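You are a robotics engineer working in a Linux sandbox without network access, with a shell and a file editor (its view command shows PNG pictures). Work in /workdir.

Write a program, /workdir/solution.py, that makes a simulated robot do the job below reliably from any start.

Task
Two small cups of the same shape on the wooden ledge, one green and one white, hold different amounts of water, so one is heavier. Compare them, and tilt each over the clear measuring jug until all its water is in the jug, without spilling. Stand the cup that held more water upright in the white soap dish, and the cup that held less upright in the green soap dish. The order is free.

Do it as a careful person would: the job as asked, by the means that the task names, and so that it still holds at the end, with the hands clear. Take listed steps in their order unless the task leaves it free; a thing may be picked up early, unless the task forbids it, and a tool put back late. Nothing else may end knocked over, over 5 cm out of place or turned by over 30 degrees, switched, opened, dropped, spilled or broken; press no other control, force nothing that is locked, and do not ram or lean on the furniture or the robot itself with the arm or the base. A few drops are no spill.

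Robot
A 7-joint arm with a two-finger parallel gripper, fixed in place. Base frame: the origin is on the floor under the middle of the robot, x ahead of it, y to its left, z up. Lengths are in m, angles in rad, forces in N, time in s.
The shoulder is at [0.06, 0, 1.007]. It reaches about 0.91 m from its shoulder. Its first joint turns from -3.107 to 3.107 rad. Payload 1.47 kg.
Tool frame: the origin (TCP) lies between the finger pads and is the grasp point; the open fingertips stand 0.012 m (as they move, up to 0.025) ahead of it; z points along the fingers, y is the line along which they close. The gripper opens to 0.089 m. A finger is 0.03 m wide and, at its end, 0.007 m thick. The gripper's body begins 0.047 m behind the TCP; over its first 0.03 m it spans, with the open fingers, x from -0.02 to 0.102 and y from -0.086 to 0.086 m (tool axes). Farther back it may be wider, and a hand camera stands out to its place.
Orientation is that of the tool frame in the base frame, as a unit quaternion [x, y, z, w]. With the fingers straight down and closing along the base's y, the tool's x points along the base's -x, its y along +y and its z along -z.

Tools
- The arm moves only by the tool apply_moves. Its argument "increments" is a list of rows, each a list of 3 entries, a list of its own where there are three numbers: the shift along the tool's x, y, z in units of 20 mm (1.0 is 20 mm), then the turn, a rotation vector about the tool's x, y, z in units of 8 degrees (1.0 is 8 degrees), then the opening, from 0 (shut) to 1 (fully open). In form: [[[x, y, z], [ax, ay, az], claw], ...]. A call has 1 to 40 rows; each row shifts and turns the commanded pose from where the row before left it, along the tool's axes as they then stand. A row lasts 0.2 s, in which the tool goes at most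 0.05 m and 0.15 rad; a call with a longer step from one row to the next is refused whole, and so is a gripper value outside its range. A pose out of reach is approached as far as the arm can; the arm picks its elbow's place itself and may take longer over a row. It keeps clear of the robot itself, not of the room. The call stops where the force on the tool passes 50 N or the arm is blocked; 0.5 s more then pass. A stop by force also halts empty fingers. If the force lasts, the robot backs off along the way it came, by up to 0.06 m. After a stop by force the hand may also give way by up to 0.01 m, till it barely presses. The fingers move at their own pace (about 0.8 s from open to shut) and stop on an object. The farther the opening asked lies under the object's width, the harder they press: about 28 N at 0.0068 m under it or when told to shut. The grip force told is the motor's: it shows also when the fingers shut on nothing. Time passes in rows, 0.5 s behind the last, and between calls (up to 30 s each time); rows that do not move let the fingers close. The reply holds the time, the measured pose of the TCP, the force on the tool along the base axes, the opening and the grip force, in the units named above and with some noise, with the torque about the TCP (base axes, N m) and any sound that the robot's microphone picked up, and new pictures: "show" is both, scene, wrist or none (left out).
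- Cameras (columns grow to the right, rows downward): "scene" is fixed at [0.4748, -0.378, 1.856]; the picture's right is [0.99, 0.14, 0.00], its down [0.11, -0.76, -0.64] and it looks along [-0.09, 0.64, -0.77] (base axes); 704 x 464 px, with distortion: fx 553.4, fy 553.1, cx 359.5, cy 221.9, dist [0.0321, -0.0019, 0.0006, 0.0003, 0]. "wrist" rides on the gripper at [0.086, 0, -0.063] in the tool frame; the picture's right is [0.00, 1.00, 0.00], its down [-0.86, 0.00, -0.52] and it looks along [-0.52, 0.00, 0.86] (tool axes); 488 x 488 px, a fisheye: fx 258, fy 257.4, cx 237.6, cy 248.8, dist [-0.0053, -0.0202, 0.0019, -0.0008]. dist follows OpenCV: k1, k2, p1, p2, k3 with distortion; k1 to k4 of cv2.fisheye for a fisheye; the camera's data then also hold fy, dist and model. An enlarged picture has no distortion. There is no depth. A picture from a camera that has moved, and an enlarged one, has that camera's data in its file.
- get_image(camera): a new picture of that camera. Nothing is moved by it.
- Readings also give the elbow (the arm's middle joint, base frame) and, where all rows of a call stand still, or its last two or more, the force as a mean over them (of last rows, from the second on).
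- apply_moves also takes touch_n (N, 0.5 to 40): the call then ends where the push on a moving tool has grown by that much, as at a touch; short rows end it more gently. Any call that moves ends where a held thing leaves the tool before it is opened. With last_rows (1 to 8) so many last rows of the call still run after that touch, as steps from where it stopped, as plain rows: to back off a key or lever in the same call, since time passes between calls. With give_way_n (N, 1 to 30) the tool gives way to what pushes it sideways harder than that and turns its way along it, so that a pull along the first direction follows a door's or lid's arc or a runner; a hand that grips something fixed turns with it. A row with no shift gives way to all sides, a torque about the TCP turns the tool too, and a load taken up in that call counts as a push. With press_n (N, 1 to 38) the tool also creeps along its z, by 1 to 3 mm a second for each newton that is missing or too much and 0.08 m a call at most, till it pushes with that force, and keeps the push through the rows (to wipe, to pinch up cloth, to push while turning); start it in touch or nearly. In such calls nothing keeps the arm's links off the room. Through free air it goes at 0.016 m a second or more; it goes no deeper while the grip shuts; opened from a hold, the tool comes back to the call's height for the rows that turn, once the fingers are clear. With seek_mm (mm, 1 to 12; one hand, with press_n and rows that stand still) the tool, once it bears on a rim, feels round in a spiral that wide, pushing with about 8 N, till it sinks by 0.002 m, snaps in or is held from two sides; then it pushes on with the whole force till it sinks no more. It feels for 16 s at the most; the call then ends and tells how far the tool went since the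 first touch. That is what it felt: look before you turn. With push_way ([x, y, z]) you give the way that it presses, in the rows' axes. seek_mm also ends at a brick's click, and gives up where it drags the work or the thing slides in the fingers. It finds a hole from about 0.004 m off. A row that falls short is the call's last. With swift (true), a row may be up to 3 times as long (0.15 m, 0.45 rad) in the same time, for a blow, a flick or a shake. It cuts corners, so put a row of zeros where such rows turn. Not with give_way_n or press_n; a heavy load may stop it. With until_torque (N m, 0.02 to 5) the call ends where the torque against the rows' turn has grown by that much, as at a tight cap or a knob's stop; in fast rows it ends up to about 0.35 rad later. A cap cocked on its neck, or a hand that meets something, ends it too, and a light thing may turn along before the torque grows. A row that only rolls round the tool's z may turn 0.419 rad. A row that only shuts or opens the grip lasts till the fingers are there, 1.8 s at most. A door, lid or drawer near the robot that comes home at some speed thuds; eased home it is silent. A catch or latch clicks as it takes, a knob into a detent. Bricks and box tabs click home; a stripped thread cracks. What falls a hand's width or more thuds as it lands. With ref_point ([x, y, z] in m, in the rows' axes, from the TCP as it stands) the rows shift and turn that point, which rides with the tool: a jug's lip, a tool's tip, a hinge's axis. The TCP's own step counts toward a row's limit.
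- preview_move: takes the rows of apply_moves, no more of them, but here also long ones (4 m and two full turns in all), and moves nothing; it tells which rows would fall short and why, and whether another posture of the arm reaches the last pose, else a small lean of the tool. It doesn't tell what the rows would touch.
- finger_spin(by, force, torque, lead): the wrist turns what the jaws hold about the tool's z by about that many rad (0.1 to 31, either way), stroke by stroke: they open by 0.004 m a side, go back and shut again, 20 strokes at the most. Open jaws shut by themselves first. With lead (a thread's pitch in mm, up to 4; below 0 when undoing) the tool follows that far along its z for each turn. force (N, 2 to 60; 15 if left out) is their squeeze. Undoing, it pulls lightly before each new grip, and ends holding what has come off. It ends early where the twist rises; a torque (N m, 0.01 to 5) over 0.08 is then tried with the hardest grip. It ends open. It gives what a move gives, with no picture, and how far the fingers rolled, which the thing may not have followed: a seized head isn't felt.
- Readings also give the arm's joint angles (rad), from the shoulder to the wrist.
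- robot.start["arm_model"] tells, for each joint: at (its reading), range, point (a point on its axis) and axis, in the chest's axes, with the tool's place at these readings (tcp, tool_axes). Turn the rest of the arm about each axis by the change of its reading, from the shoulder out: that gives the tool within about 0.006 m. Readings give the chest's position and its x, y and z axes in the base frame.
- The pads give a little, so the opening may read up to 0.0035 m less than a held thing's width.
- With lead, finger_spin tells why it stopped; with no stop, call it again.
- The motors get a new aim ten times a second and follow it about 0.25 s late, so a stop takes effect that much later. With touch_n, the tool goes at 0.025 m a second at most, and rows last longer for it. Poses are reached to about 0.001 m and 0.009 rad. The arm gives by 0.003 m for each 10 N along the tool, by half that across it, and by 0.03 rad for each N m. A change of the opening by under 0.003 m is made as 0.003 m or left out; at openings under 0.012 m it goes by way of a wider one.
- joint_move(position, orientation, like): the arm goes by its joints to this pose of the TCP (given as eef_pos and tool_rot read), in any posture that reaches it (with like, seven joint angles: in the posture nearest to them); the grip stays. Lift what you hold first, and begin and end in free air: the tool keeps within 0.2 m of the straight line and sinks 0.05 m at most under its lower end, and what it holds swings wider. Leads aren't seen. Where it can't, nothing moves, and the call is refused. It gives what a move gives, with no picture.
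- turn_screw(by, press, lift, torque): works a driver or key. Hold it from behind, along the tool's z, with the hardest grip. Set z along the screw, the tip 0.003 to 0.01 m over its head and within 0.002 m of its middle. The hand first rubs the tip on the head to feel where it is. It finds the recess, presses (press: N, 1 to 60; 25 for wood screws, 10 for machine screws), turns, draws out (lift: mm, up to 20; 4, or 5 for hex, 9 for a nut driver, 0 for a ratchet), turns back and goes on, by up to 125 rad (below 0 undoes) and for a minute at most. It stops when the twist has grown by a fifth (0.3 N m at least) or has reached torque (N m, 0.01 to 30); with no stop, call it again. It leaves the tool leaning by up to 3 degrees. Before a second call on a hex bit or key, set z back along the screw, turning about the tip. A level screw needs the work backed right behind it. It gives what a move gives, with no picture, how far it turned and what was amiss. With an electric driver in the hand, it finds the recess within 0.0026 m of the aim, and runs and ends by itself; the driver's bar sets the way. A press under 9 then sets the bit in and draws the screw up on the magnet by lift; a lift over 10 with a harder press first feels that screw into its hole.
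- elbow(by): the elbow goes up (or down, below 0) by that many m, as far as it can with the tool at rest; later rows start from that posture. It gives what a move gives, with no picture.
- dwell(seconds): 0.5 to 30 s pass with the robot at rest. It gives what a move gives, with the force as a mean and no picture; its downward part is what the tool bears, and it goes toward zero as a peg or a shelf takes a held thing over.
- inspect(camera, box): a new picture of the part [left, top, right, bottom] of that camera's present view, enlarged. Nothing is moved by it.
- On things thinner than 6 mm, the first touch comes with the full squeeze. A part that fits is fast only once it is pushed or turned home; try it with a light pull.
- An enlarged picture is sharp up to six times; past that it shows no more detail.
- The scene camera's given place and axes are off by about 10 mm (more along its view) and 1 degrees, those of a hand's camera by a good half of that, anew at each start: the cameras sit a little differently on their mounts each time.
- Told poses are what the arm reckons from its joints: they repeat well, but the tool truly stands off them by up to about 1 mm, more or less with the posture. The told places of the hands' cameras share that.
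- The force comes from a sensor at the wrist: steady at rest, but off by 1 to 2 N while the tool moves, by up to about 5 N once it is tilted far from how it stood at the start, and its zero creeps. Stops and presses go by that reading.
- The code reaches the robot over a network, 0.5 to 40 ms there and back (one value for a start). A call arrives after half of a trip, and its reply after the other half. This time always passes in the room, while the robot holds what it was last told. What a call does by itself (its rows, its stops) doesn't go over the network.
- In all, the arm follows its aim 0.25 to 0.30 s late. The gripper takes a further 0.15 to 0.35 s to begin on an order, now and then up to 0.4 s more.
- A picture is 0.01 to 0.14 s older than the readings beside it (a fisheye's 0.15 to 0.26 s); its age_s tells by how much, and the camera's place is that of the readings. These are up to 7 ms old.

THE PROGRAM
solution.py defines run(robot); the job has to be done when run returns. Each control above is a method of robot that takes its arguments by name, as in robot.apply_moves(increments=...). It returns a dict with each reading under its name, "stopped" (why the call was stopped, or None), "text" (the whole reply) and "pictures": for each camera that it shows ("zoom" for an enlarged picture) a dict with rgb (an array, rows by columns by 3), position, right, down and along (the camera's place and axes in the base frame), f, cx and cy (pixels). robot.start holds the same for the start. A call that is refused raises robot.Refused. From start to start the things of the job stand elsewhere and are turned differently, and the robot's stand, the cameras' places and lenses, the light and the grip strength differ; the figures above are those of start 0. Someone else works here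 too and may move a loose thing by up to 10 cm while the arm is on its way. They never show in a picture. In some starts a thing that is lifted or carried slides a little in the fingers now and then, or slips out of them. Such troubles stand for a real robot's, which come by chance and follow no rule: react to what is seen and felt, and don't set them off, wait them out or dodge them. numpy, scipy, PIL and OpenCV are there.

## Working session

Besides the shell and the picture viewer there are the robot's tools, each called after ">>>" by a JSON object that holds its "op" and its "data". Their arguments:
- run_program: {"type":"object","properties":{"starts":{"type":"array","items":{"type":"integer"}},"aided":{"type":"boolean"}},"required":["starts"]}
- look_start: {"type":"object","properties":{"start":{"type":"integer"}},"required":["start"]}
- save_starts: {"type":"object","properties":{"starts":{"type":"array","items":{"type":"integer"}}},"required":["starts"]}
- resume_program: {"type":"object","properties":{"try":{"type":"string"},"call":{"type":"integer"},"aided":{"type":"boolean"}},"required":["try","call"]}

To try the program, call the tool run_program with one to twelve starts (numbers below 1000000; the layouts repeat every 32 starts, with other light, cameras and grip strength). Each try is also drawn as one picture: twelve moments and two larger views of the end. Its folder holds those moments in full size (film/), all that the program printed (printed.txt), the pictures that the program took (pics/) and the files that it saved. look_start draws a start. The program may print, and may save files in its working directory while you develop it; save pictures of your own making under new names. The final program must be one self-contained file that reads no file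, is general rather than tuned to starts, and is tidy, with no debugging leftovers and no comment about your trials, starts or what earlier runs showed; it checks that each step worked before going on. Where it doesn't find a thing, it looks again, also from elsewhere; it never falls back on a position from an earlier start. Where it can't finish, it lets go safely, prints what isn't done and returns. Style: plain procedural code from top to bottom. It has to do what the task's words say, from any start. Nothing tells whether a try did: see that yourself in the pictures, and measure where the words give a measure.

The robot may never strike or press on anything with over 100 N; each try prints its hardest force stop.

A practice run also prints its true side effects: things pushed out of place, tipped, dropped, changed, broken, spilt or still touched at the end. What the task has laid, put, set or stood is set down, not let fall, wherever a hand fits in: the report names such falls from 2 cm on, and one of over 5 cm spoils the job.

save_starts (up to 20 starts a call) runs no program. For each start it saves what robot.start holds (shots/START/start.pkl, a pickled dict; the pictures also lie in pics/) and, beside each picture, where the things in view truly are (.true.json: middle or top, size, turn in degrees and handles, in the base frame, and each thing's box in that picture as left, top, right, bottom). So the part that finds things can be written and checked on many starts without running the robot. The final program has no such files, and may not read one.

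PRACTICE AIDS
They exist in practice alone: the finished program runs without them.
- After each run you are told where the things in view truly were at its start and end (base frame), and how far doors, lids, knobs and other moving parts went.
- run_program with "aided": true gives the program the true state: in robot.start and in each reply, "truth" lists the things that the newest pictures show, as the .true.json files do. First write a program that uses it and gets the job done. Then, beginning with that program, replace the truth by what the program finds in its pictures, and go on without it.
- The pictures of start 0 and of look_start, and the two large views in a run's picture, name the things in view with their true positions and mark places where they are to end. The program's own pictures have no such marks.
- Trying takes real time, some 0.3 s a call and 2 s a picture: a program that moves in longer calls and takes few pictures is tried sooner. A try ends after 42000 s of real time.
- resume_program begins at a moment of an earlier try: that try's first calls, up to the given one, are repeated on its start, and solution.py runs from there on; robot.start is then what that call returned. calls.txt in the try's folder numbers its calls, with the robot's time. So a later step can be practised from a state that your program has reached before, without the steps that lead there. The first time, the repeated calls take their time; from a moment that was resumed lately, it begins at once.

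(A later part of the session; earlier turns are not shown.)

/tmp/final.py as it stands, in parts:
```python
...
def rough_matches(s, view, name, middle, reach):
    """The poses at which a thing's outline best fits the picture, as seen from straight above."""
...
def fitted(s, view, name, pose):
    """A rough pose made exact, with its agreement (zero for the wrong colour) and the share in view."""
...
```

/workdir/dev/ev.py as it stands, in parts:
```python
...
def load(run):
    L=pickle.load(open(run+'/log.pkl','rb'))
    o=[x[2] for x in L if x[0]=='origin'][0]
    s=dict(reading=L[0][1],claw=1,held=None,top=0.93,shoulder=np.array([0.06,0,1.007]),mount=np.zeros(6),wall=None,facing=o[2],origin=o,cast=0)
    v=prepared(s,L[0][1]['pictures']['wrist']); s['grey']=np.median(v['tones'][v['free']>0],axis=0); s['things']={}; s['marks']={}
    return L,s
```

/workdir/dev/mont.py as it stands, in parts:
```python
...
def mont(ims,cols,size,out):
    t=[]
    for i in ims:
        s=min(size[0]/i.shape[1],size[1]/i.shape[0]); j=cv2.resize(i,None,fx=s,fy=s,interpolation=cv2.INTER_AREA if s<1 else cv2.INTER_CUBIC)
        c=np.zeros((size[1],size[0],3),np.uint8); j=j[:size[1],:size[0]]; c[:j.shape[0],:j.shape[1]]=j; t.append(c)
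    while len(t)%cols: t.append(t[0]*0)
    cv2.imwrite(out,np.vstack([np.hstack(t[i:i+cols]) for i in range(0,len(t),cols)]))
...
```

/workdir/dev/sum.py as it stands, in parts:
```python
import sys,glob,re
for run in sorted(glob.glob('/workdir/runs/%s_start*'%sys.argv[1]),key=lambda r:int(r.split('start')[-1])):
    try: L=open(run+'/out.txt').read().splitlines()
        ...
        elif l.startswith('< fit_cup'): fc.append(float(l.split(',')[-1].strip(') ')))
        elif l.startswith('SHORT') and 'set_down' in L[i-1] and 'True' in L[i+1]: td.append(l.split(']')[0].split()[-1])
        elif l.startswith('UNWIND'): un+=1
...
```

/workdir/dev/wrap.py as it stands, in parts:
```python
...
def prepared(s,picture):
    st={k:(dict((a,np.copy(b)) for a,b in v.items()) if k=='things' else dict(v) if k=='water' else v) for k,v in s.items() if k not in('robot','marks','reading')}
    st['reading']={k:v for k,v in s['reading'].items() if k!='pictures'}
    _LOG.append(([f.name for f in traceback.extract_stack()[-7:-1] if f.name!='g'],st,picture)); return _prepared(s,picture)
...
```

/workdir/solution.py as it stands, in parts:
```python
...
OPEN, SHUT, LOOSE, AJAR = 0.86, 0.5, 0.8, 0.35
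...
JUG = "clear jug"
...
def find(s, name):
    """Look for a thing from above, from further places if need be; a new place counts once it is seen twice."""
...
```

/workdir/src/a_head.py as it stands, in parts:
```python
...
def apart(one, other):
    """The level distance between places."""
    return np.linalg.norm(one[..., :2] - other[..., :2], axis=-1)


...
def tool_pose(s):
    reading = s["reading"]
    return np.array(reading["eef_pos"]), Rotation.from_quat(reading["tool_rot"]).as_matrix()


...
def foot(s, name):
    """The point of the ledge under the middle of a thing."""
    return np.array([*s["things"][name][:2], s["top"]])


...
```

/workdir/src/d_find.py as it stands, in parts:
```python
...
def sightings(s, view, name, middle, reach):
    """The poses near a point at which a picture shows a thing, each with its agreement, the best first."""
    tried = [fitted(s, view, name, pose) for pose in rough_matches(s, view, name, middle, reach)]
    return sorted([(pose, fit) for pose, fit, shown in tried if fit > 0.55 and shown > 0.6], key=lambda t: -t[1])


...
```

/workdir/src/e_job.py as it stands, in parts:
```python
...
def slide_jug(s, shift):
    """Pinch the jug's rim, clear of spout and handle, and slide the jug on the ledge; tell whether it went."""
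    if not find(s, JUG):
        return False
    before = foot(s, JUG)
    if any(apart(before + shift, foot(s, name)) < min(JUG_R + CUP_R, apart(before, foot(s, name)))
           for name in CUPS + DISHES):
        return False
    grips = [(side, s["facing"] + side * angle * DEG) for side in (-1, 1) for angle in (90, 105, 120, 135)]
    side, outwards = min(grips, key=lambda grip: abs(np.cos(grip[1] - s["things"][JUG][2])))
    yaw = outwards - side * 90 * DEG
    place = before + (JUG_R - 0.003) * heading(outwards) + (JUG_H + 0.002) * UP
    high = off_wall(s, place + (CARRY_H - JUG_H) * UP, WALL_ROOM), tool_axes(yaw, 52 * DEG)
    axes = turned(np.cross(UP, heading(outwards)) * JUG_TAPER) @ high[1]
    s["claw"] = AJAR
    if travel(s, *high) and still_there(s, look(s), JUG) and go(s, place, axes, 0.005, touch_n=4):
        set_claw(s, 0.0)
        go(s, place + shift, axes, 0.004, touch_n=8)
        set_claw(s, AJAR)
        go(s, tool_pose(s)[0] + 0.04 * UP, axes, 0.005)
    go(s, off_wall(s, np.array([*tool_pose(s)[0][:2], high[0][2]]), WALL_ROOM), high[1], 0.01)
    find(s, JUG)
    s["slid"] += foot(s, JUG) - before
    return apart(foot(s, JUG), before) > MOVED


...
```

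>>> {"op": "run_program", "data": {"starts": [37,39]}}

```text
start 37: the program ran to its end; ended at 220 s after 92 calls; force stops 0; side effects: none; picture: runs/016_start37/film.png
truly, at the start (base frame, m): candle cup middle [0.415, -0.379, 0.956], turned -124.0 degrees; measuring jug middle [0.486, -0.252, 1.002], turned 153.0 degrees; soap dish middle [0.29, -0.438, 0.941], turned 105.0 degrees; candle cup middle [0.654, -0.167, 0.956], turned 153.0 degrees; soap dish middle [0.647, -0.013, 0.941], turned 126.0 degrees
truly, at the end (base frame, m): candle cup middle [0.29, -0.438, 0.96], turned -155.0 degrees; measuring jug middle [0.486, -0.252, 1.002], turned 153.0 degrees; soap dish middle [0.29, -0.438, 0.941], turned 105.0 degrees; candle cup middle [0.646, -0.016, 0.96], turned -142.0 degrees; soap dish middle [0.647, -0.013, 0.941], turned 126.0 degrees; toilet roll middle [0.732, 0.086, 1.172], turned -115.0 degrees; toilet roll middle [0.759, 0.083, 1.075], turned -65.0 degrees; air freshener can middle [0.805, -0.006, 1.075], turned 15.0 degrees; toilet roll middle [0.764, 0.096, 0.978], turned -105.0 degrees; tall pillar candle middle [0.879, 0.076, 1.025], turned -45.0 degrees
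green cup: 23 mm of water, white cup: 16 mm of water
The green cup is emptied into the jug and stands in the white dish.
The white cup is emptied into the jug and stands in the green dish.

start 39: the program ran to its end; ended at 228 s after 94 calls; force stops 0; side effects: none; picture: runs/016_start39/film.png
truly, at the start (base frame, m): candle cup middle [0.605, 0.191, 0.956], turned -93.0 degrees; measuring jug middle [0.457, 0.247, 1.002], turned 67.0 degrees; soap dish middle [0.639, 0.06, 0.941], turned 68.0 degrees; candle cup middle [0.304, 0.361, 0.956], turned -6.0 degrees; soap dish middle [0.274, 0.483, 0.941], turned -150.0 degrees
truly, at the end (base frame, m): candle cup middle [0.637, 0.061, 0.96], turned -153.0 degrees; measuring jug middle [0.457, 0.247, 1.002], turned 67.0 degrees; soap dish middle [0.639, 0.06, 0.941], turned 68.0 degrees; candle cup middle [0.273, 0.483, 0.96], turned 18.0 degrees; soap dish middle [0.274, 0.483, 0.941], turned -150.0 degrees; toilet roll middle [0.117, 0.529, 1.172], turned -25.0 degrees; air freshener can middle [0.209, 0.602, 1.075], turned 105.0 degrees; toilet roll middle [0.12, 0.556, 1.075], turned 25.0 degrees; toilet roll middle [0.108, 0.561, 0.978], turned -15.0 degrees; tall pillar candle middle [0.127, 0.676, 1.025], turned 45.0 degrees
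green cup: 28 mm of water, white cup: 16 mm of water
The green cup is emptied into the jug and stands in the white dish.
The white cup is emptied into the jug and stands in the green dish.
```

```bash
cd /workdir && python dev/sum.py 016; python - <<'E'
import pickle
for k in (37,39):
    L=pickle.load(open(f'/workdir/runs/015_start{k}/log.pkl','rb'))
    t=[s['reading']['time'] for st,s,p in L if 'find' in st][1]
    print(k,t,[l for l in open(f'/workdir/runs/015_start{k}/calls.txt').read().splitlines() if l.split()[0].isdigit() and abs(float(l.split()[1])-t)<1])
E
```

```text
016_start37 fits {'cup': 0.67, 'jug': 0.81, 'dish': 0.82} rim 0.6308 room 0.0079 pitch 44 44 45 45 44 44 44 46 depth 16 15 -0 0 22 22 -1 None touch unw 0
      SHORT 121.9 [ 0.3 -1.3 11.5] stopped in row 13: the force on the tool changed by as much as was asked; the commanded po 0.0564 [-0.1, 0.0, 0.6]
      SHORT 199.6 [ 0.4 -0.6 12.2] stopped in row 13: the force on the tool changed by as much as was asked; the commanded po 0.0593 [-0.4, 0.0, 0.8]
016_start39 fits {'cup': 0.79, 'jug': 0.67, 'dish': 0.83} rim 0.6421 room 0.0135 pitch 44 44 45 45 44 44 45 45 depth 17 16 -0 -0 28 28 -1 -1 touch unw 1
      SHORT 128.8 [-0.3  0.2 11.5] stopped in row 13: the force on the tool changed by as much as was asked; the commanded po 0.0581 [-0.4, 1.0, -1.3]
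      SHORT 207.3 [-0.5 -0.1 11.9] stopped in row 14: the force on the tool changed by as much as was asked; the commanded po 0.0551 [-2.1, 1.8, 0.2]
37 64.9 ['17 64.2 s apply_moves', '18 64.9 s apply_moves']
39 68.0 ['17 67.2 s apply_moves', '18 68.0 s apply_moves']
```

```bash
cd /workdir && sed -i "s/'set_down' in L\[i-1\] and 'True' in L\[i+1\]/'set_down' in L[i-1] and 'set_claw' in L[i+1]/" dev/sum.py; sed -i "s/^for run in sorted(glob.glob('\/workdir\/runs\/%s_start\*'%sys.argv\[1\]),key=lambda r:int(r.split('start')\[-1\]))/for run in sorted(glob.glob('\/workdir\/runs\/%s_*'%sys.argv[1]),key=lambda r:int(re.search(r'start(\\\\d+)',r)[1]))/" dev/sum.py; head -2 dev/sum.py
```

```text
import sys,glob,re
for run in sorted(glob.glob('/workdir/runs/%s_*'%sys.argv[1]),key=lambda r:int(re.search(r'start(\d+)',r)[1])):
```

>>> {"op": "resume_program", "data": {"try": "015_start39", "call": 18}}

```text
start 39: the program ran to its end; ended at 388 s after 145 calls; force stops 0; side effects: none; picture: runs/017_start39/film.png
truly, at the start (base frame, m): candle cup middle [0.605, 0.191, 0.956], turned -93.0 degrees; measuring jug middle [0.457, 0.247, 1.002], turned 67.0 degrees; soap dish middle [0.639, 0.06, 0.941], turned 68.0 degrees; candle cup middle [0.304, 0.361, 0.956], turned -6.0 degrees; soap dish middle [0.274, 0.483, 0.941], turned -150.0 degrees
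truly, at the end (base frame, m): candle cup middle [0.638, 0.06, 0.96], turned -153.0 degrees; measuring jug middle [0.497, 0.228, 1.002], turned 76.0 degrees; soap dish middle [0.639, 0.06, 0.941], turned 68.0 degrees; candle cup middle [0.273, 0.482, 0.96], turned 13.0 degrees; soap dish middle [0.274, 0.483, 0.941], turned -150.0 degrees; toilet roll middle [0.117, 0.529, 1.172], turned -25.0 degrees; air freshener can middle [0.209, 0.602, 1.075], turned 105.0 degrees; toilet roll middle [0.12, 0.556, 1.075], turned 25.0 degrees; toilet roll middle [0.108, 0.561, 0.978], turned -15.0 degrees; tall pillar candle middle [0.127, 0.676, 1.025], turned 45.0 degrees
green cup: 29 mm of water, white cup: 16 mm of water
The green cup is emptied into the jug and stands in the white dish.
The white cup is emptied into the jug and stands in the green dish.
```

>>> {"op": "resume_program", "data": {"try": "015_start37", "call": 18}}

```text
start 37: the program ran to its end; ended at 312 s after 106 calls; force stops 0; side effects: none; picture: runs/018_start37/film.png
truly, at the start (base frame, m): candle cup middle [0.415, -0.379, 0.956], turned -124.0 degrees; measuring jug middle [0.486, -0.252, 1.002], turned 153.0 degrees; soap dish middle [0.29, -0.438, 0.941], turned 105.0 degrees; candle cup middle [0.654, -0.167, 0.956], turned 153.0 degrees; soap dish middle [0.647, -0.013, 0.941], turned 126.0 degrees
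truly, at the end (base frame, m): candle cup middle [0.289, -0.438, 0.96], turned -144.0 degrees; measuring jug middle [0.494, -0.217, 1.002], turned 156.0 degrees; soap dish middle [0.29, -0.438, 0.941], turned 105.0 degrees; candle cup middle [0.646, -0.015, 0.96], turned -135.0 degrees; soap dish middle [0.647, -0.013, 0.941], turned 126.0 degrees; toilet roll middle [0.732, 0.086, 1.172], turned -115.0 degrees; toilet roll middle [0.759, 0.083, 1.075], turned -65.0 degrees; air freshener can middle [0.805, -0.006, 1.075], turned 15.0 degrees; toilet roll middle [0.764, 0.096, 0.978], turned -105.0 degrees; tall pillar candle middle [0.879, 0.076, 1.025], turned -45.0 degrees; white hand towel middle [0.862, 0.305, 1.317], its own corners [[0.809, 0.35, 1.156], [0.817, 0.331, 0.986], [0.94, 0.358, 1.305], [0.862, 0.3, 1.695]], 10% lying open
green cup: 23 mm of water, white cup: 16 mm of water
The green cup is emptied into the jug and stands in the white dish.
The white cup is emptied into the jug and stands in the green dish.
```

```bash
cd /workdir && for r in 017_start39 018_start37; do echo == $r; grep -B1 -A9 "> slide_jug" runs/$r/out.txt | cut -c1-150; done; python dev/sum.py 017 12 | cut -c1-150; python - <<'E'
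import glob
print(sorted(glob.glob('/workdir/runs/017_start39/film/*')))
E
```

```text
== 017_start39
   < freest_yaw ([0.603 0.19  0.932],0.7854,0.86,green cup) (1.748,-0.0168) yaw 55 room -0.0168
   > slide_jug ([-0.025  0.025  0.   ]) t 108.7
     < find (clear jug) True (clear jug)[0.505 0.191 1.159]
     < still_there ({},clear jug) False ([0.506 0.19  1.159],0.5486,0.8043478)
     < find (clear jug) True (clear jug)[0.506 0.191 1.159]
   < slide_jug  False 
   < freest_yaw ([0.603 0.19  0.932],0.7854,0.86,green cup) (1.748,-0.01691) yaw 55 room -0.0169
   < find (green cup) True (green cup)[0.603 0.189 0.   ]
   < find (clear jug) True (clear jug)[0.506 0.191 1.159]
   < freest_yaw ([0.603 0.189 0.932],0.7854,0.86,green cup) (1.748,-0.01676) yaw 55 room -0.0168
   > slide_jug ([-0.025  0.025  0.   ]) t 124.4
     < find (clear jug) True (clear jug)[0.505 0.191 1.159]
     < still_there ({},clear jug) True ([0.506 0.19  1.159],0.5627,0.811481)
     < set_claw (0) None [0.0073, 27.9, [-1.2, 1.6, -1.2]]
     < set_claw (0.35) None [0.0313, 0.1, [-1.1, 1.4, -1.2]]
     < find (clear jug) True (clear jug)[0.481 0.219 1.204]
   < slide_jug  True 
   < freest_yaw ([0.603 0.189 0.932],0.7854,0.86,green cup) (1.573,0.005851) yaw 45 room 0.0059
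   > slide_jug ([-0.025  0.025  0.   ]) t 150.6
     < find (clear jug) True (clear jug)[0.481 0.219 1.204]
     < still_there ({},clear jug) True ([0.483 0.218 1.215],0.6328,0.8043478)
     < set_claw (0) None [0.0073, 28.6, [-1.1, 1.0, -1.2]]
     < set_claw (0.35) None [0.0316, 0.1, [-0.6, 0.9, -1.1]]
     < find (clear jug) True (clear jug)[0.462 0.246 1.267]
   < slide_jug  True 
   < freest_yaw ([0.603 0.189 0.932],0.7854,0.86,green cup) (1.137,0.01557) yaw 20 room 0.0156
   < freest_yaw ([0.603 0.189 0.932],0.7854,0.86,green cup) (1.137,0.01557) yaw 20 room 0.0156
   < still_there ({},green cup) True ([0.605 0.188 0.   ],0.7042,1.0)
--
 < serve  True 
 > slide_jug ([ 0.031 -0.04  -0.   ]) t 347.3
   < find (clear jug) True (clear jug)[0.463 0.248 1.257]
   < still_there ({},clear jug) True ([0.463 0.247 1.246],0.7786,0.8213315)
   < set_claw (0) None [0.0073, 28.5, [-0.8, 0.8, -1.1]]
   < set_claw (0.35) None [0.0313, 0.0, [-0.6, 1.1, -1.5]]
   < find (clear jug) True (clear jug)[0.494 0.214 1.337]
 < slide_jug  True 
 < find (green cup) True (green cup)[0.64  0.059 0.   ]
 > stands_in (green cup,white dish) t 380.5
   < still_there ({},white dish) True ([0.638 0.06  1.187],0.8738,1.0)
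== 018_start37
   < freest_yaw ([ 0.653 -0.168  0.928],0.7854,0.86,white cup) (-1.216,-0.008459) yaw -25 room -0.0085
   > slide_jug ([-0.025 -0.025 -0.   ]) t 118.3
     < find (clear jug) True (clear jug)[ 0.526 -0.197  2.709]
     < still_there ({},clear jug) True ([ 0.525 -0.198  2.663],0.8022,0.6304348)
     < set_claw (0) None [0.0075, 24.9, [-0.4, 0.0, 0.3]]
     < set_claw (0.35) None [0.0307, 0.1, [-0.4, -0.2, 0.3]]
     < find (clear jug) True (clear jug)[ 0.507 -0.223  2.74 ]
   < slide_jug  True 
   < freest_yaw ([ 0.653 -0.168  0.928],0.7854,0.86,white cup) (-0.9538,0.007065) yaw -10 room 0.0071
   < freest_yaw ([ 0.653 -0.168  0.928],0.7854,0.86,white cup) (-0.9538,0.007065) yaw -10 room 0.0071
   < jug_gone ({}) False 
017_start39 fits {'jug': 0.56, 'cup': 0.7, 'dish': 0.84} rim 0.6321 room -0.0169 pitch 44 44 45 45 45 44 45 45 depth 16 16 -1 -0 28 28 -1 -1 touch 11.
      > slide_jug ([-0.025  0.025  0.   ]) t 108.7
      < still_there ({},clear jug) False ([0.506 0.19  1.159],0.5486,0.8043478)
      < slide_jug  False
      > slide_jug ([-0.025  0.025  0.   ]) t 124.4
      < slide_jug  True
      > slide_jug ([-0.025  0.025  0.   ]) t 150.6
      < slide_jug  True
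      > slide_jug ([ 0.031 -0.04  -0.   ]) t 347.3
      < slide_jug  True
['/workdir/runs/017_start39/film/00_0s.png', '/workdir/runs/017_start39/film/01_29s.png', '/workdir/runs/017_start39/film/02_56s.png', '/workdir/runs/017_start39/film/03_73s.png', '/workdir/runs/017_start39/film/04_94s.png', '/workdir/runs/017_start39/film/05_121s.png', '/workdir/runs/017_start39/film/06_147s.png', '/workdir/runs/017_start39/film/07_186s.png', '/workdir/runs/017_start39/film/08_223s.png', '/workdir/runs/017_start39/film/09_264s.png', '/workdir/runs/017_start39/film/10_333s.png', '/workdir/runs/017_start39/film/11_388s.png']
```

```bash
cd /workdir && sed -i 's/if travel(s, \*high) and still_there(s, look(s), JUG) and go/if travel(s, *high) and not jug_gone(s, look(s)) and go/' src/e_job.py && grep -n "travel(s, \*high)" src/e_job.py && cat src/*.py dev/wrap.py dev/inject.py > solution.py
```

```text
18:    if travel(s, *high) and not jug_gone(s, look(s)) and go(s, place, axes, 0.005, touch_n=4):
```

View /workdir/runs/017_start39/film.png

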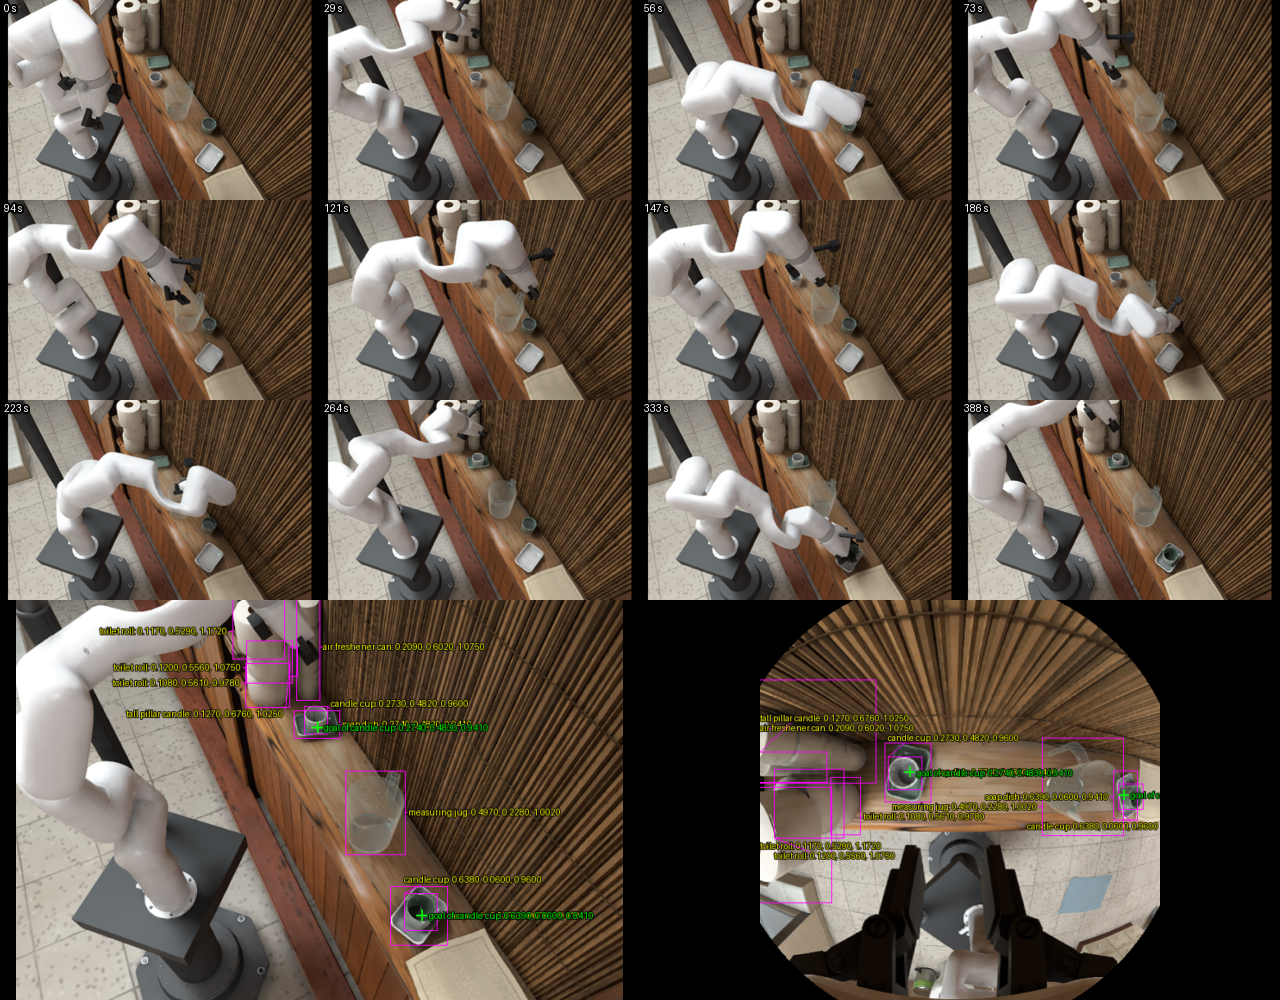

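```bash
cd /workdir && python - <<'E'
f='src/e_job.py'; t=open(f).read()
a='''high[1], 0.01)
    find(s, JUG)
'''
assert a in t
open(f,'w').write(t.replace(a,'''high[1], 0.01)
    s["claw"] = OPEN
    find(s, JUG)
'''))
E
cat src/*.py dev/wrap.py dev/inject.py > solution.py
```

```text
(no output)
```

>>> {"op": "run_program", "data": {"starts": [32,41,44,40,34,49]}}

```text
start 32: the program ran to its end; ended at 383 s after 167 calls; force stops 0; side effects: none; picture: runs/019_start32/film.png
truly, at the start (base frame, m): candle cup middle [0.53, 0.132, 0.956], turned 104.0 degrees; measuring jug middle [0.45, 0.268, 1.002], turned -147.0 degrees; soap dish middle [0.643, 0.064, 0.941], turned 45.0 degrees; candle cup middle [0.368, 0.384, 0.956], turned 162.0 degrees; soap dish middle [0.275, 0.472, 0.941], turned 161.0 degrees
truly, at the end (base frame, m): candle cup middle [0.645, 0.063, 0.96], turned 65.0 degrees; measuring jug middle [0.45, 0.268, 1.002], turned -147.0 degrees; soap dish middle [0.643, 0.064, 0.941], turned 45.0 degrees; candle cup middle [0.276, 0.472, 0.96], turned -138.0 degrees; soap dish middle [0.275, 0.472, 0.941], turned 161.0 degrees; toilet roll middle [0.127, 0.52, 1.172], turned -25.0 degrees; toilet roll middle [0.129, 0.547, 1.075], turned 25.0 degrees; air freshener can middle [0.218, 0.593, 1.075], turned 105.0 degrees; toilet roll middle [0.117, 0.552, 0.978], turned -15.0 degrees; tall pillar candle middle [0.136, 0.667, 1.025], turned 45.0 degrees
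green cup: 27 mm of water, white cup: 14 mm of water
The green cup is emptied into the jug and stands in the white dish.
The white cup is emptied into the jug and stands in the green dish.

start 41: the program ran to its end; ended at 368 s after 162 calls; force stops 0; side effects: none; picture: runs/019_start41/film.png
truly, at the start (base frame, m): candle cup middle [0.585, 0.169, 0.956], turned 148.0 degrees; measuring jug middle [0.429, 0.237, 1.002], turned 148.0 degrees; soap dish middle [0.649, 0.095, 0.941], turned -143.0 degrees; candle cup middle [0.344, 0.397, 0.956], turned -89.0 degrees; soap dish middle [0.229, 0.438, 0.941], turned 24.0 degrees
truly, at the end (base frame, m): candle cup middle [0.651, 0.097, 0.96], turned 68.0 degrees; measuring jug middle [0.486, 0.274, 1.002], turned 147.0 degrees; soap dish middle [0.649, 0.095, 0.941], turned -143.0 degrees; candle cup middle [0.228, 0.44, 0.96], turned -43.0 degrees; soap dish middle [0.229, 0.438, 0.941], turned 24.0 degrees; toilet roll middle [0.115, 0.532, 1.172], turned -25.0 degrees; toilet roll middle [0.117, 0.559, 1.075], turned 25.0 degrees; air freshener can middle [0.207, 0.605, 1.075], turned 105.0 degrees; toilet roll middle [0.105, 0.564, 0.978], turned -15.0 degrees; tall pillar candle middle [0.125, 0.679, 1.025], turned 45.0 degrees
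green cup: 23 mm of water, white cup: 15 mm of water
The green cup is emptied into the jug and stands in the white dish.
The white cup is emptied into the jug and stands in the green dish.

start 44: the program ran to its end; ended at 1605 s after 751 calls; force stops 0; side effects: none; picture: runs/019_start44/film.png
truly, at the start (base frame, m): candle cup middle [0.197, -0.545, 0.956], turned 15.0 degrees; measuring jug middle [0.279, -0.411, 1.002], turned 157.0 degrees; soap dish middle [0.143, -0.636, 0.941], turned -52.0 degrees; candle cup middle [0.459, -0.354, 0.956], turned 132.0 degrees; soap dish middle [0.499, -0.212, 0.941], turned 145.0 degrees; toilet roll middle [0.549, -0.085, 1.172], turned -115.0 degrees; toilet roll middle [0.576, -0.088, 1.075], turned -65.0 degrees; air freshener can middle [0.622, -0.177, 1.075], turned 15.0 degrees
truly, at the end (base frame, m): candle cup middle [0.144, -0.642, 0.96], turned 108.0 degrees; measuring jug middle [0.31, -0.393, 1.002], turned 161.0 degrees; soap dish middle [0.142, -0.636, 0.941], turned -52.0 degrees; candle cup middle [0.207, -0.492, 0.956], turned -119.0 degrees; soap dish middle [0.499, -0.212, 0.941], turned 145.0 degrees; toilet roll middle [0.549, -0.085, 1.172], turned -115.0 degrees; toilet roll middle [0.576, -0.088, 1.075], turned -65.0 degrees; air freshener can middle [0.622, -0.177, 1.075], turned 15.0 degrees; toilet roll middle [0.581, -0.075, 0.978], turned -105.0 degrees; tall pillar candle middle [0.696, -0.095, 1.025], turned -45.0 degrees
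green cup: 26 mm of water, white cup: 13 mm of water
The green dish was not found.
The green dish was not found.
The green dish was not found.
The green dish was not found.
The clear jug was not found.
The clear jug was not found.
The clear jug was not found.
The green cup is emptied into the jug and stands in the white dish.
The green dish was not found.
The green dish was not found.
The green dish was not found.
The green dish was not found.
Not done: the white cup is emptied, but does not stand in the green dish.

start 40: the program ran to its end; ended at 374 s after 154 calls; force stops 0; side effects: none; picture: runs/019_start40/film.png
truly, at the start (base frame, m): candle cup middle [0.364, -0.346, 0.956], turned -102.0 degrees; measuring jug middle [0.476, -0.252, 1.002], turned -46.0 degrees; soap dish middle [0.276, -0.431, 0.941], turned -45.0 degrees; candle cup middle [0.624, -0.196, 0.956], turned -55.0 degrees; soap dish middle [0.653, -0.027, 0.941], turned 74.0 degrees
truly, at the end (base frame, m): candle cup middle [0.275, -0.431, 0.96], turned -131.0 degrees; measuring jug middle [0.476, -0.252, 1.002], turned -46.0 degrees; soap dish middle [0.274, -0.432, 0.941], turned -45.0 degrees; candle cup middle [0.655, -0.027, 0.96], turned 11.0 degrees; soap dish middle [0.653, -0.027, 0.941], turned 74.0 degrees; toilet roll middle [0.732, 0.086, 1.172], turned -115.0 degrees; toilet roll middle [0.759, 0.083, 1.075], turned -65.0 degrees; air freshener can middle [0.805, -0.006, 1.075], turned 15.0 degrees; toilet roll middle [0.764, 0.096, 0.978], turned -105.0 degrees; tall pillar candle middle [0.879, 0.076, 1.025], turned -45.0 degrees
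green cup: 27 mm of water, white cup: 13 mm of water
The green cup is emptied into the jug and stands in the white dish.
The white cup is emptied into the jug and stands in the green dish.

start 34: the program ran to its end; ended at 1363 s after 640 calls; force stops 1, the hardest at 63 N; side effects: none; picture: runs/019_start34/film.png
truly, at the start (base frame, m): candle cup middle [0.506, 0.079, 0.956], turned 31.0 degrees; measuring jug middle [0.422, 0.195, 1.002], turned 31.0 degrees; soap dish middle [0.595, 0.041, 0.941], turned 45.0 degrees; candle cup middle [0.301, 0.26, 0.956], turned -134.0 degrees; soap dish middle [0.252, 0.458, 0.941], turned -73.0 degrees; toilet roll middle [0.078, 0.497, 1.172], turned -25.0 degrees
truly, at the end (base frame, m): candle cup middle [0.598, 0.04, 0.96], turned -26.0 degrees; measuring jug middle [0.422, 0.195, 1.002], turned 30.0 degrees; soap dish middle [0.595, 0.041, 0.941], turned 45.0 degrees; candle cup middle [0.252, 0.462, 0.96], turned -64.0 degrees; soap dish middle [0.252, 0.458, 0.941], turned -72.0 degrees; toilet roll middle [0.078, 0.497, 1.172], turned -25.0 degrees; air freshener can middle [0.17, 0.571, 1.075], turned 105.0 degrees; toilet roll middle [0.081, 0.524, 1.075], turned 25.0 degrees; toilet roll middle [0.069, 0.53, 0.978], turned -15.0 degrees; tall pillar candle middle [0.088, 0.644, 1.025], turned 45.0 degrees
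green cup: 30 mm of water, white cup: 16 mm of water
The green dish was not found.
The green dish was not found.
The green dish was not found.
The green dish was not found.
The white dish was not found.
The green cup is emptied into the jug and stands in the white dish.
The green dish was not found.
The green dish was not found.
The white cup is emptied into the jug and stands in the green dish.

start 49: the program ran to its end; ended at 370 s after 157 calls; force stops 0; side effects: none; picture: runs/019_start49/film.png
truly, at the start (base frame, m): candle cup middle [0.585, 0.187, 0.956], turned 135.0 degrees; measuring jug middle [0.426, 0.283, 1.002], turned -143.0 degrees; soap dish middle [0.598, 0.051, 0.941], turned -131.0 degrees; candle cup middle [0.334, 0.383, 0.956], turned -26.0 degrees; soap dish middle [0.253, 0.464, 0.941], turned 70.0 degrees
truly, at the end (base frame, m): candle cup middle [0.596, 0.05, 0.96], turned 90.0 degrees; measuring jug middle [0.426, 0.283, 1.002], turned -143.0 degrees; soap dish middle [0.598, 0.051, 0.941], turned -131.0 degrees; candle cup middle [0.253, 0.464, 0.96], turned 80.0 degrees; soap dish middle [0.253, 0.464, 0.941], turned 70.0 degrees; toilet roll middle [0.127, 0.52, 1.172], turned -25.0 degrees; toilet roll middle [0.13, 0.547, 1.075], turned 25.0 degrees; air freshener can middle [0.219, 0.593, 1.075], turned 105.0 degrees; toilet roll middle [0.117, 0.552, 0.978], turned -15.0 degrees; tall pillar candle middle [0.137, 0.667, 1.025], turned 45.0 degrees; white hand towel middle [-0.092, 0.65, 1.317], its own corners [[-0.137, 0.597, 1.156], [-0.118, 0.605, 0.986], [-0.145, 0.728, 1.305], [-0.087, 0.65, 1.695]], 10% lying open
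green cup: 28 mm of water, white cup: 15 mm of water
The green cup is emptied into the jug and stands in the white dish.
The white cup is emptied into the jug and stands in the green dish.
```

```bash
cd /workdir && python dev/sum.py 019 60 | grep -v "INJECT\|still_there ({},[a-z]* cup) False" | cut -c1-165
```

```text
019_start32 fits {'cup': 0.65, 'jug': 0.65, 'dish': 0.81} rim 0.6279 room 0.0172 pitch 44 44 44 45 45 45 45 45 45 44 45 45 depth 14 14 14 -1 0 -0 27 27 27 -1 -1 -1 t
      < still_there ({},clear jug) False ([0.388 0.321 3.7  ],0.03405,0.3362984)
      < still_there ({},green dish) False ([0.236 0.433 2.95 ],-0.02427,0.27766928)
      < still_there ({},clear jug) False ([0.473 0.237 3.759],0.03919,0.38043478)
      < still_there ({},white dish) False ([0.567 0.104 0.667],0.2875,0.29166666)
019_start34 fits {'cup': 0.68, 'jug': 0.73, 'dish': 0.56} rim 0.5738 room 0.0179 pitch 43 44 44 44 44 44 44 44 44 44 44 44 44 44 44 45 45 45 45 46 45 44 45 45 44 44 
      < still_there ({},clear jug) False ([0.426 0.225 0.45 ],0.2621,0.4375)
      < still_there ({},green dish) False ([0.243 0.443 1.874],0.5051,0.097222224)
      < still_there ({},green dish) False ([0.249 0.46  1.847],0.8042,0.056857638)
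      < put_in  False
      < stands_in  False
      < still_there ({},green dish) False ([0.185 0.438 1.944],0,0.2585856)
      < still_there ({},green dish) False ([0.253 0.46  1.885],0.8125,0.083333336)
      < put_in  False
      < stands_in  False
      SHORT 490.6 [-0.1 -0.1 32.2] stopped in row 5: the force on the tool changed by as much as was asked; the commanded pos 0.058 [0.5, -1.2, 1.1]
      < set_down  False
      < still_there ({},green dish) False ([0.252 0.46  1.874],0.8266,0.08656141)
      < put_in  False
      < stands_in  False
      < still_there ({},green dish) False ([0.234 0.469 1.874],0,0.25)
      < put_in  False
      < still_there ({},green dish) False ([0.237 0.463 1.812],0.2423,1.0)
      < stands_in  False
      < serve  False
      < still_there ({},clear jug) False ([0.411 0.246 0.559],0.1585,0.40758747)
      < still_there ({},white dish) False ([0.6   0.061 0.942],0.2045,0.20833333)
      < put_in  False
      SHORT 831.0 [-22.6 130.3  91.1] stopped in row 3: the force on the tool changed by as much as was asked; the commanded pos 0.0571 [-4.7, -2.8, 2.7]
      < still_there ({},white dish) False ([0.606 0.057 0.904],0.341,1.0)
      < stands_in  False
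      < still_there ({},white dish) False ([ 0.6   -0.004  0.639],0.2446,0.10267469)
      < stands_in  False
      < still_there ({},green dish) False ([0.225 0.412 1.696],0.03551,0.10748969)
      < still_there ({},green dish) False ([0.249 0.46  1.805],0.8198,0.06979709)
      < put_in  False
      < stands_in  False
      < still_there ({},green dish) False ([0.295 0.405 1.707],0,0.06944445)
      < still_there ({},green dish) False ([0.252 0.459 1.885],0.8493,0.0967882)
      < put_in  False
      < stands_in  False
      < still_there ({},green dish) False ([0.225 0.451 1.979],0.5363,0.11739095)
      < still_there ({},green dish) False ([0.255 0.459 1.93 ],0.8578,0.09461805)
019_start40 fits {'cup': 0.58, 'jug': 0.66, 'dish': 0.83} rim 0.4371 room 0.0094 pitch 45 45 44 45 45 47 45 53 53 54 51 52 depth 13 12 12 -0 -0 -1 26 28 26 -0 None N
      < still_there ({},clear jug) False ([ 0.468 -0.223  5.334],0.1411,0.5101902)
      < still_there ({},green dish) False ([ 0.625 -0.064  1.267],0.3307,0.16292317)
      < still_there ({},clear jug) False ([ 0.488 -0.259  5.386],0.265,0.520338)
      < still_there ({},white dish) False ([ 0.247 -0.41   2.552],0.1426,0.3888889)
019_start41 fits {'cup': 0.68, 'dish': 0.81, 'jug': 0.88} rim 0.5933 room 0.0158 pitch 44 45 45 45 45 45 45 45 46 45 46 45 45 depth 14 14 14 14 -0 -0 -0 22 22 22 -0 
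      < jug_gone ({}) True
      < still_there ({},clear jug) False ([0.502 0.229 2.594],0.2474,0.31748897)
      < still_there ({},clear jug) False ([0.497 0.268 2.203],0.4437,0.40523097)
      < still_there ({},green dish) False ([0.242 0.401 0.339],0.3039,0.18185765)
      < still_there ({},clear jug) False ([0.482 0.281 1.983],0.1287,0.56903875)
      < still_there ({},white dish) False ([0.667 0.108 0.775],0.5211,0.2903646)
019_start44 fits {'cup': 0.74, 'jug': 0.75, 'dish': 0.82} rim 0.4142 room 0.0035 pitch 45 44 45 45 45 45 45 45 45 44 45 45 45 45 45 46 46 46 46 46 46 46 46 46 46 46 
      < still_there ({},clear jug) False ([ 0.323 -0.4    2.862],0.2116,0.47453508)
      < still_there ({},green dish) False ([ 0.445 -0.219  2.402],0.3106,0.16124132)
      < put_in  False
      < still_there ({},green dish) False ([ 0.448 -0.224  2.335],-0.005217,1.0)
      < stands_in  False
      < still_there ({},green dish) False ([ 0.46  -0.276  2.611],0,0.2638889)
      < put_in  False
      < still_there ({},green dish) False ([ 0.455 -0.276  2.541],0,1.0)
      < stands_in  False
      < still_there ({},green dish) False ([ 0.51  -0.248  2.471],0,0.083333336)
      < put_in  False
      < still_there ({},green dish) False ([ 0.511 -0.243  2.384],0.1319,1.0)
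      < stands_in  False
      < still_there ({},green dish) False ([ 0.474 -0.212  2.335],0.4701,0.067708336)
      < put_in  False
      < still_there ({},green dish) False ([ 0.481 -0.215  2.541],0.4058,1.0)
      < stands_in  False
      < serve  False
      < still_there ({},clear jug) False ([ 0.266 -0.489  2.873],0.1626,0.37961745)
      < pour  False
      SHORT 691.7 [-0.1  0.6 47.3] stopped in row 19: the force on the tool changed by as much as was asked; the commanded po 0.058 [-0.8, -0.3, -1.6]
      SHORT 701.8 [ 2.1  4.7 -0.9]  0.058 [0.1, -0.1, -1.0] [-1.597, 0.857, -0.436, 0.398, 1.119, 2.337, -1.901]
      SHORT 702.8 [ 1.1  5.5 -1.9]  0.058 [0.0, -0.1, -1.7] [-1.623, 0.881, -0.368, 0.342, 1.08, 2.342, -1.876]
      SHORT 710.1 [ 0.4 -0.6 94.9] stopped in row 10: the force on the tool changed by as much as was asked; the commanded po 0.058 [-0.6, 0.1, -0.4]
      > slide_jug ([0.025 0.025 0.   ]) t 741.7
      < slide_jug  True
      < still_there ({},clear jug) False ([ 0.274 -0.463  2.786],0.1441,0.51781166)
      < pour  False
      < jug_gone ({}) True
      < still_there ({},clear jug) False ([ 0.316 -0.406  2.663],0.2292,0.44596002)
      < pour  False
      < jug_gone ({}) True
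      < still_there ({},clear jug) False ([ 0.294 -0.449  2.761],0.2177,0.39308763)
      < still_there ({},clear jug) False ([ 0.325 -0.403  4.674],0.4141,0.37581733)
      < still_there ({},white dish) False ([ 0.146 -0.567  2.192],0.1706,0.07362196)
      < stands_in  False
      < still_there ({},green dish) False ([ 0.416 -0.24   2.374],0,0.2346734)
      < put_in  False
      < still_there ({},green dish) False ([ 0.418 -0.243  2.384],0,1.0)
      < stands_in  False
      < still_there ({},green dish) False ([ 0.469 -0.222  2.433],0.426,0.1618788)
      < put_in  False
      < still_there ({},green dish) False ([ 0.474 -0.221  2.471],0.3775,1.0)
      < stands_in  False
019_start49 fits {'cup': 0.73, 'jug': 0.72, 'dish': 0.62} rim 0.5961 room 0.0201 pitch 44 44 44 45 45 45 46 45 46 45 45 45 depth 14 14 14 -0 0 0 28 28 28 -1 -1 -2 to
      < still_there ({},clear jug) False ([0.44  0.304 3.868],0.3036,0.38043478)
      SHORT 184.8 [-0.3 -0.2 30.1] stopped in row 6: the force on the tool changed by as much as was asked; the commanded pos 0.056 [0.1, -0.5, 0.9]
      < set_down  False
      < still_there ({},clear jug) False ([0.431 0.227 3.826],0.2746,0.49114725)
      < still_there ({},white dish) False ([0.529 0.126 0.995],0.1346,0.20833333)
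```

```bash
cd /workdir && grep -n "limit" runs/019_start34/out.txt | cut -c1-170; grep -B6 "limit" runs/019_start34/out.txt | cut -c1-150; cat > dev/j9.py <<'E'
exec(open('/workdir/dev/j1.py').read().split("if __name__")[0])
sys.path.insert(0,'/workdir/dev'); from mont import mont
LAY={l['k']:l for l in pickle.load(open('/workdir/dev/layouts.pkl','rb'))}
ims=[]
for k,name,where in ((44,'green dish','put_in'),(34,'green dish','put_in')):
    L=pickle.load(open(f'/workdir/runs/019_start{k}/log.pkl','rb')); n=0; t=LAY[k%32]['things'][name]
    for i,(stack,s,pic) in enumerate(L):
        if 'find' in stack and where in stack and apart(tool_pose(s)[0],t)<0.3:
            v=prepared(s,pic); im=pic['rgb'][...,::-1].copy()
            print(k,i,fitted(s,v,name,t),[round(apart(p,t),3) for p in rough_matches(s,v,name,foot(s,name),0.125)],sightings(s,v,name,foot(s,name),0.125))
            ims.append(im); n+=1
            if n==4: break
    del L
mont(ims,4,(380,380),'/tmp/j.png')
E
python dev/j9.py | sed 's/np.float[0-9]*//g; s/array//g'
```

```text
297:   UNWIND [2.251, -0.906, -1.492, 1.237, -0.129, 1.923, -1.55] -> [-0.545, -0.07, 0.724, 1.869, 0.845, 1.422, -1.822] the force on the tool passed its limit at 63 N (
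     < still_there ({},white dish) False ([0.6   0.061 0.942],0.2045,0.20833333)
       UNWIND [0.136, -0.906, 0.497, 1.995, -0.12, 1.375, 0.735] -> [0.421, -0.799, 0.41, 1.984, -0.328, 1.426, 0.92] None
     < find (clear jug) True (clear jug)[0.413 0.187 0.541]
     < find (white dish) False (white dish)[0.602 0.06  0.785]
   < put_in  False 
   < freest_yaw ([0.503 0.125 0.925],0.7906,0.8,green cup) (2.276,0.02371) yaw 85 room 0.0237
   UNWIND [2.251, -0.906, -1.492, 1.237, -0.129, 1.923, -1.55] -> [-0.545, -0.07, 0.724, 1.869, 0.845, 1.422, -1.822] the force on the tool passed its
44 36 (([ 0.498, -0.212,  2.531]), (0.9014845809226261), (0.125)) [(0.093), (0.017), (0.091), (0.069), (0.111)] []
44 37 (([ 0.5  , -0.212,  2.531]), (0.8572095406717808), (0.95442706)) [(0.004), (0.08), (0.113), (0.101), (0.095)] [(([ 0.5  , -0.212,  2.524]), (0.8572498607966269))]
44 38 (([ 0.501, -0.212,  2.531]), (0.8634693572499165), (0.59053546)) [(0.003), (0.081), (0.103), (0.135), (0.062)] []
44 39 (([ 0.501, -0.212,  2.538]), (0.8705265649106262), (1.0)) [(0.001), (0.082), (0.099), (0.113), (0.055)] [(([ 0.5  , -0.212,  2.541]), (0.8704439544984517))]
34 36 (([ 0.255,  0.456, -1.264]), (0.0), (0.055555556)) [(0.106), (0.14), (0.135), (0.116), (0.019)] []
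34 37 (([ 0.252,  0.462, -1.257]), (0.8445519421756706), (0.66970485)) [(0.005), (0.119), (0.096), (0.08), (0.144)] [(([0.252, 0.463, 1.895]), (0.8455229827291646))]
34 38 (([ 0.252,  0.462, -1.274]), (0.8433850932230287), (0.55164933)) [(0.007), (0.032), (0.126), (0.098), (0.148)] []
34 39 (([ 0.251,  0.461, -1.264]), (0.832533556182126), (1.0)) [(0.003), (0.041), (0.116), (0.081), (0.08)] [(([0.251, 0.461, 1.885]), (0.8325693756328659))]
```

View /tmp/j.png

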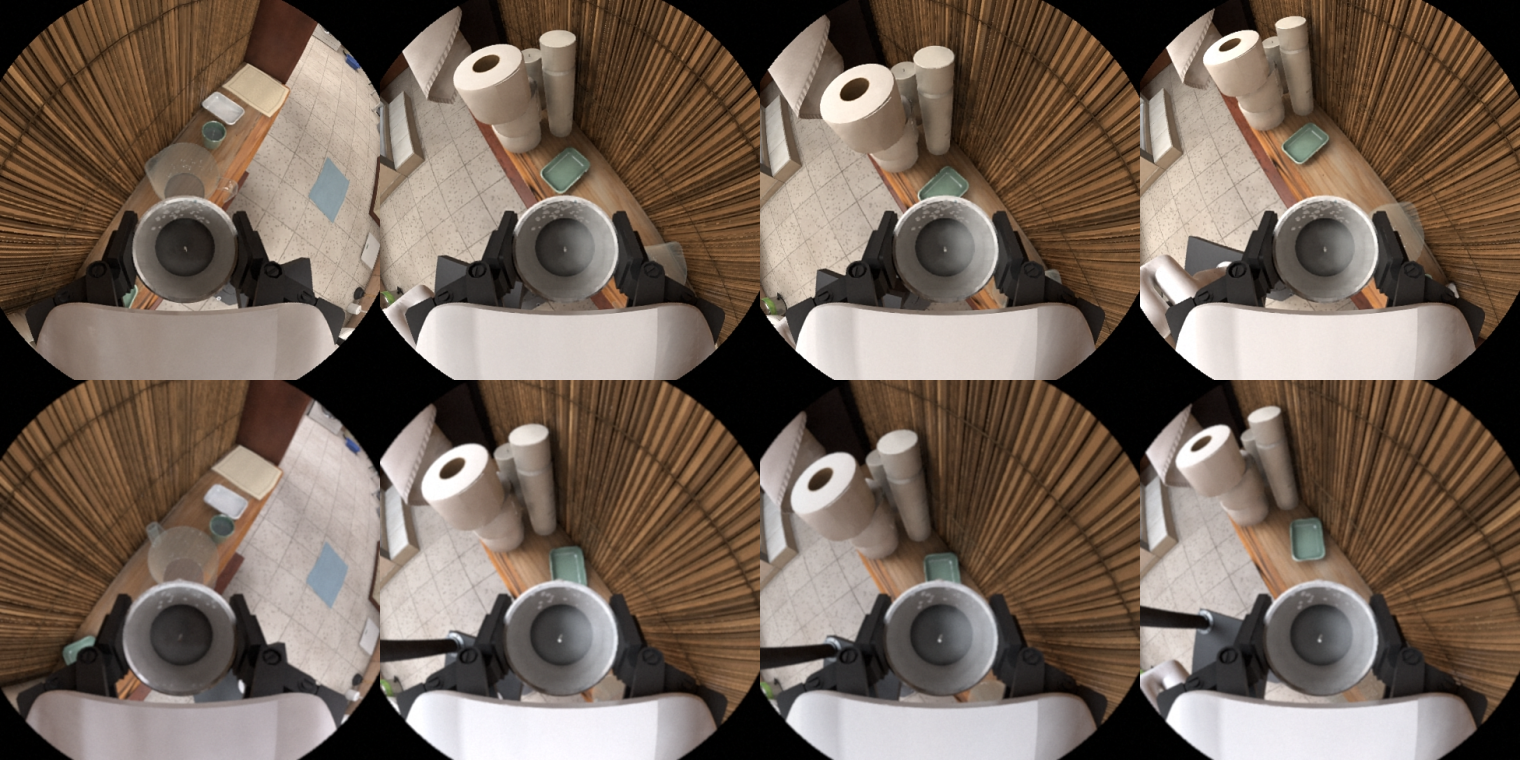

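```bash
cd /workdir && cat > dev/u1.py <<'E'
import pickle,glob,re,numpy as np
from scipy.spatial.transform import Rotation as R
np.set_printoptions(precision=3,suppress=True,linewidth=200)
M=pickle.load(open('/workdir/shots/0/start.pkl','rb'))['arm_model']
def fk(q):
    p,A=np.array(M['tcp']),np.array(M['tool_axes']).T
    for i in range(6,-1,-1):
        r=R.from_rotvec(np.array(M['axis'][i])*(q[i]-M['at'][i])).as_matrix(); p=r@(p-M['point'][i])+M['point'][i]; A=r@A
    return p,A
if __name__=='__main__':
    print({k:np.array(v).round(3).tolist() for k,v in M.items() if k in('range','at')})
    rows=[]
    for f in sorted(glob.glob('/workdir/runs/01[3469]_start*/out.txt')):
        for l in open(f):
            if 'UNWIND' in l:
                a,b=[np.array(eval(x)) for x in re.findall(r'\[[^\]]*\]',l)[:2]]
                rows.append((max(np.linalg.norm(fk(a+k*(b-a))[0]-fk(a)[0]) for k in np.linspace(0,1,11)),f.split('/')[-2],a,b))
    d=np.array([r[0] for r in rows]); print(len(d),np.percentile(d,[25,50,75,90,100]))
    for r in sorted(rows,key=lambda r:-r[0])[:14]: print('%.3f'%r[0],*r[1:])
E
python dev/u1.py; grep -n "joint_move" runs/014_start14/calls.txt; grep -l "elbow" runs/*/calls.txt
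```

```text
{'at': [0.948, -0.25, -0.015, 1.173, -0.006, 2.219, -2.212], 'range': [[-3.054, 3.054], [-2.025, 2.059], [-3.054, 3.054], [-0.052, 3.159], [-3.054, 3.054], [-1.658, 3.107], [-3.054, 3.054]]}
112 [0.001 0.003 0.01  0.044 0.271]
0.271 019_start44 [ 0.086  0.873 -2.018  1.946  1.279  1.052 -0.785] [-1.866 -0.197  0.414  2.047  0.202  0.508 -0.171]
0.260 019_start34 [ 2.251 -0.906 -1.492  1.237 -0.129  1.923 -1.55 ] [-0.545 -0.07   0.724  1.869  0.845  1.422 -1.822]
0.235 014_start14 [ 2.037 -0.672 -1.571  1.625 -0.375  0.805 -0.426] [-0.59   0.185  0.723  1.62   0.487  0.831 -0.941]
0.219 019_start44 [ 1.728  0.506 -2.834  1.684  0.284  1.529 -0.281] [-0.846 -0.468 -0.017  1.691  0.03   1.491 -0.077]
0.191 019_start32 [ 2.951  0.56  -2.395  1.538  0.466  1.567 -0.124] [ 1.011 -0.314  0.072  1.56  -0.101  1.471  0.284]
0.122 019_start44 [ 0.391 -0.752 -1.173  1.312 -0.045  1.681 -1.031] [-1.445  0.052 -0.246  1.246  0.833  1.965 -1.581]
0.099 019_start44 [ 0.73   0.26  -2.456  1.415  0.511  1.637 -0.834] [-1.059 -0.206 -0.358  1.44   0.187  1.536 -0.618]
0.086 019_start34 [-1.126 -0.545  0.932  2.122  0.855  0.672 -0.595] [ 0.721 -0.374 -0.648  2.159 -0.463  0.527  0.318]
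0.063 019_start44 [ 0.754  1.257 -2.129  1.89   0.545  1.375  0.709] [ 1.674  0.281 -2.281  1.887 -0.569  1.391  1.569]
0.058 019_start32 [ 1.682  1.086 -2.438  1.785  1.059  1.433 -0.351] [ 2.772  0.506 -2.681  1.862  0.014  0.981  0.29 ]
0.054 019_start40 [ 0.417 -1.155 -0.871  2.267 -0.976  1.     0.251] [-0.59  -0.579 -0.309  2.339  0.26   0.663 -0.62 ]
0.044 019_start44 [-2.061 -0.74   0.59   1.648  0.688  1.717 -0.499] [-0.717 -0.468 -0.007  1.691 -0.024  1.484  0.054]
0.043 014_start14 [-0.38  -0.384  1.028  1.382  0.375  1.506 -0.049] [ 0.972 -0.134  0.079  1.398 -0.098  1.452  0.25 ]
0.042 013_start5 [ 0.241 -0.702 -0.906  2.204 -0.6    0.658  0.093] [-0.813 -0.384 -0.066  2.222  0.433  0.597 -0.646]
5:5 23.1 s joint_move
77:77 201.5 s joint_move
99:99 251.0 s joint_move
113:113 284.1 s joint_move
runs/006_start0/calls.txt
runs/019_start32/calls.txt
runs/019_start44/calls.txt
```

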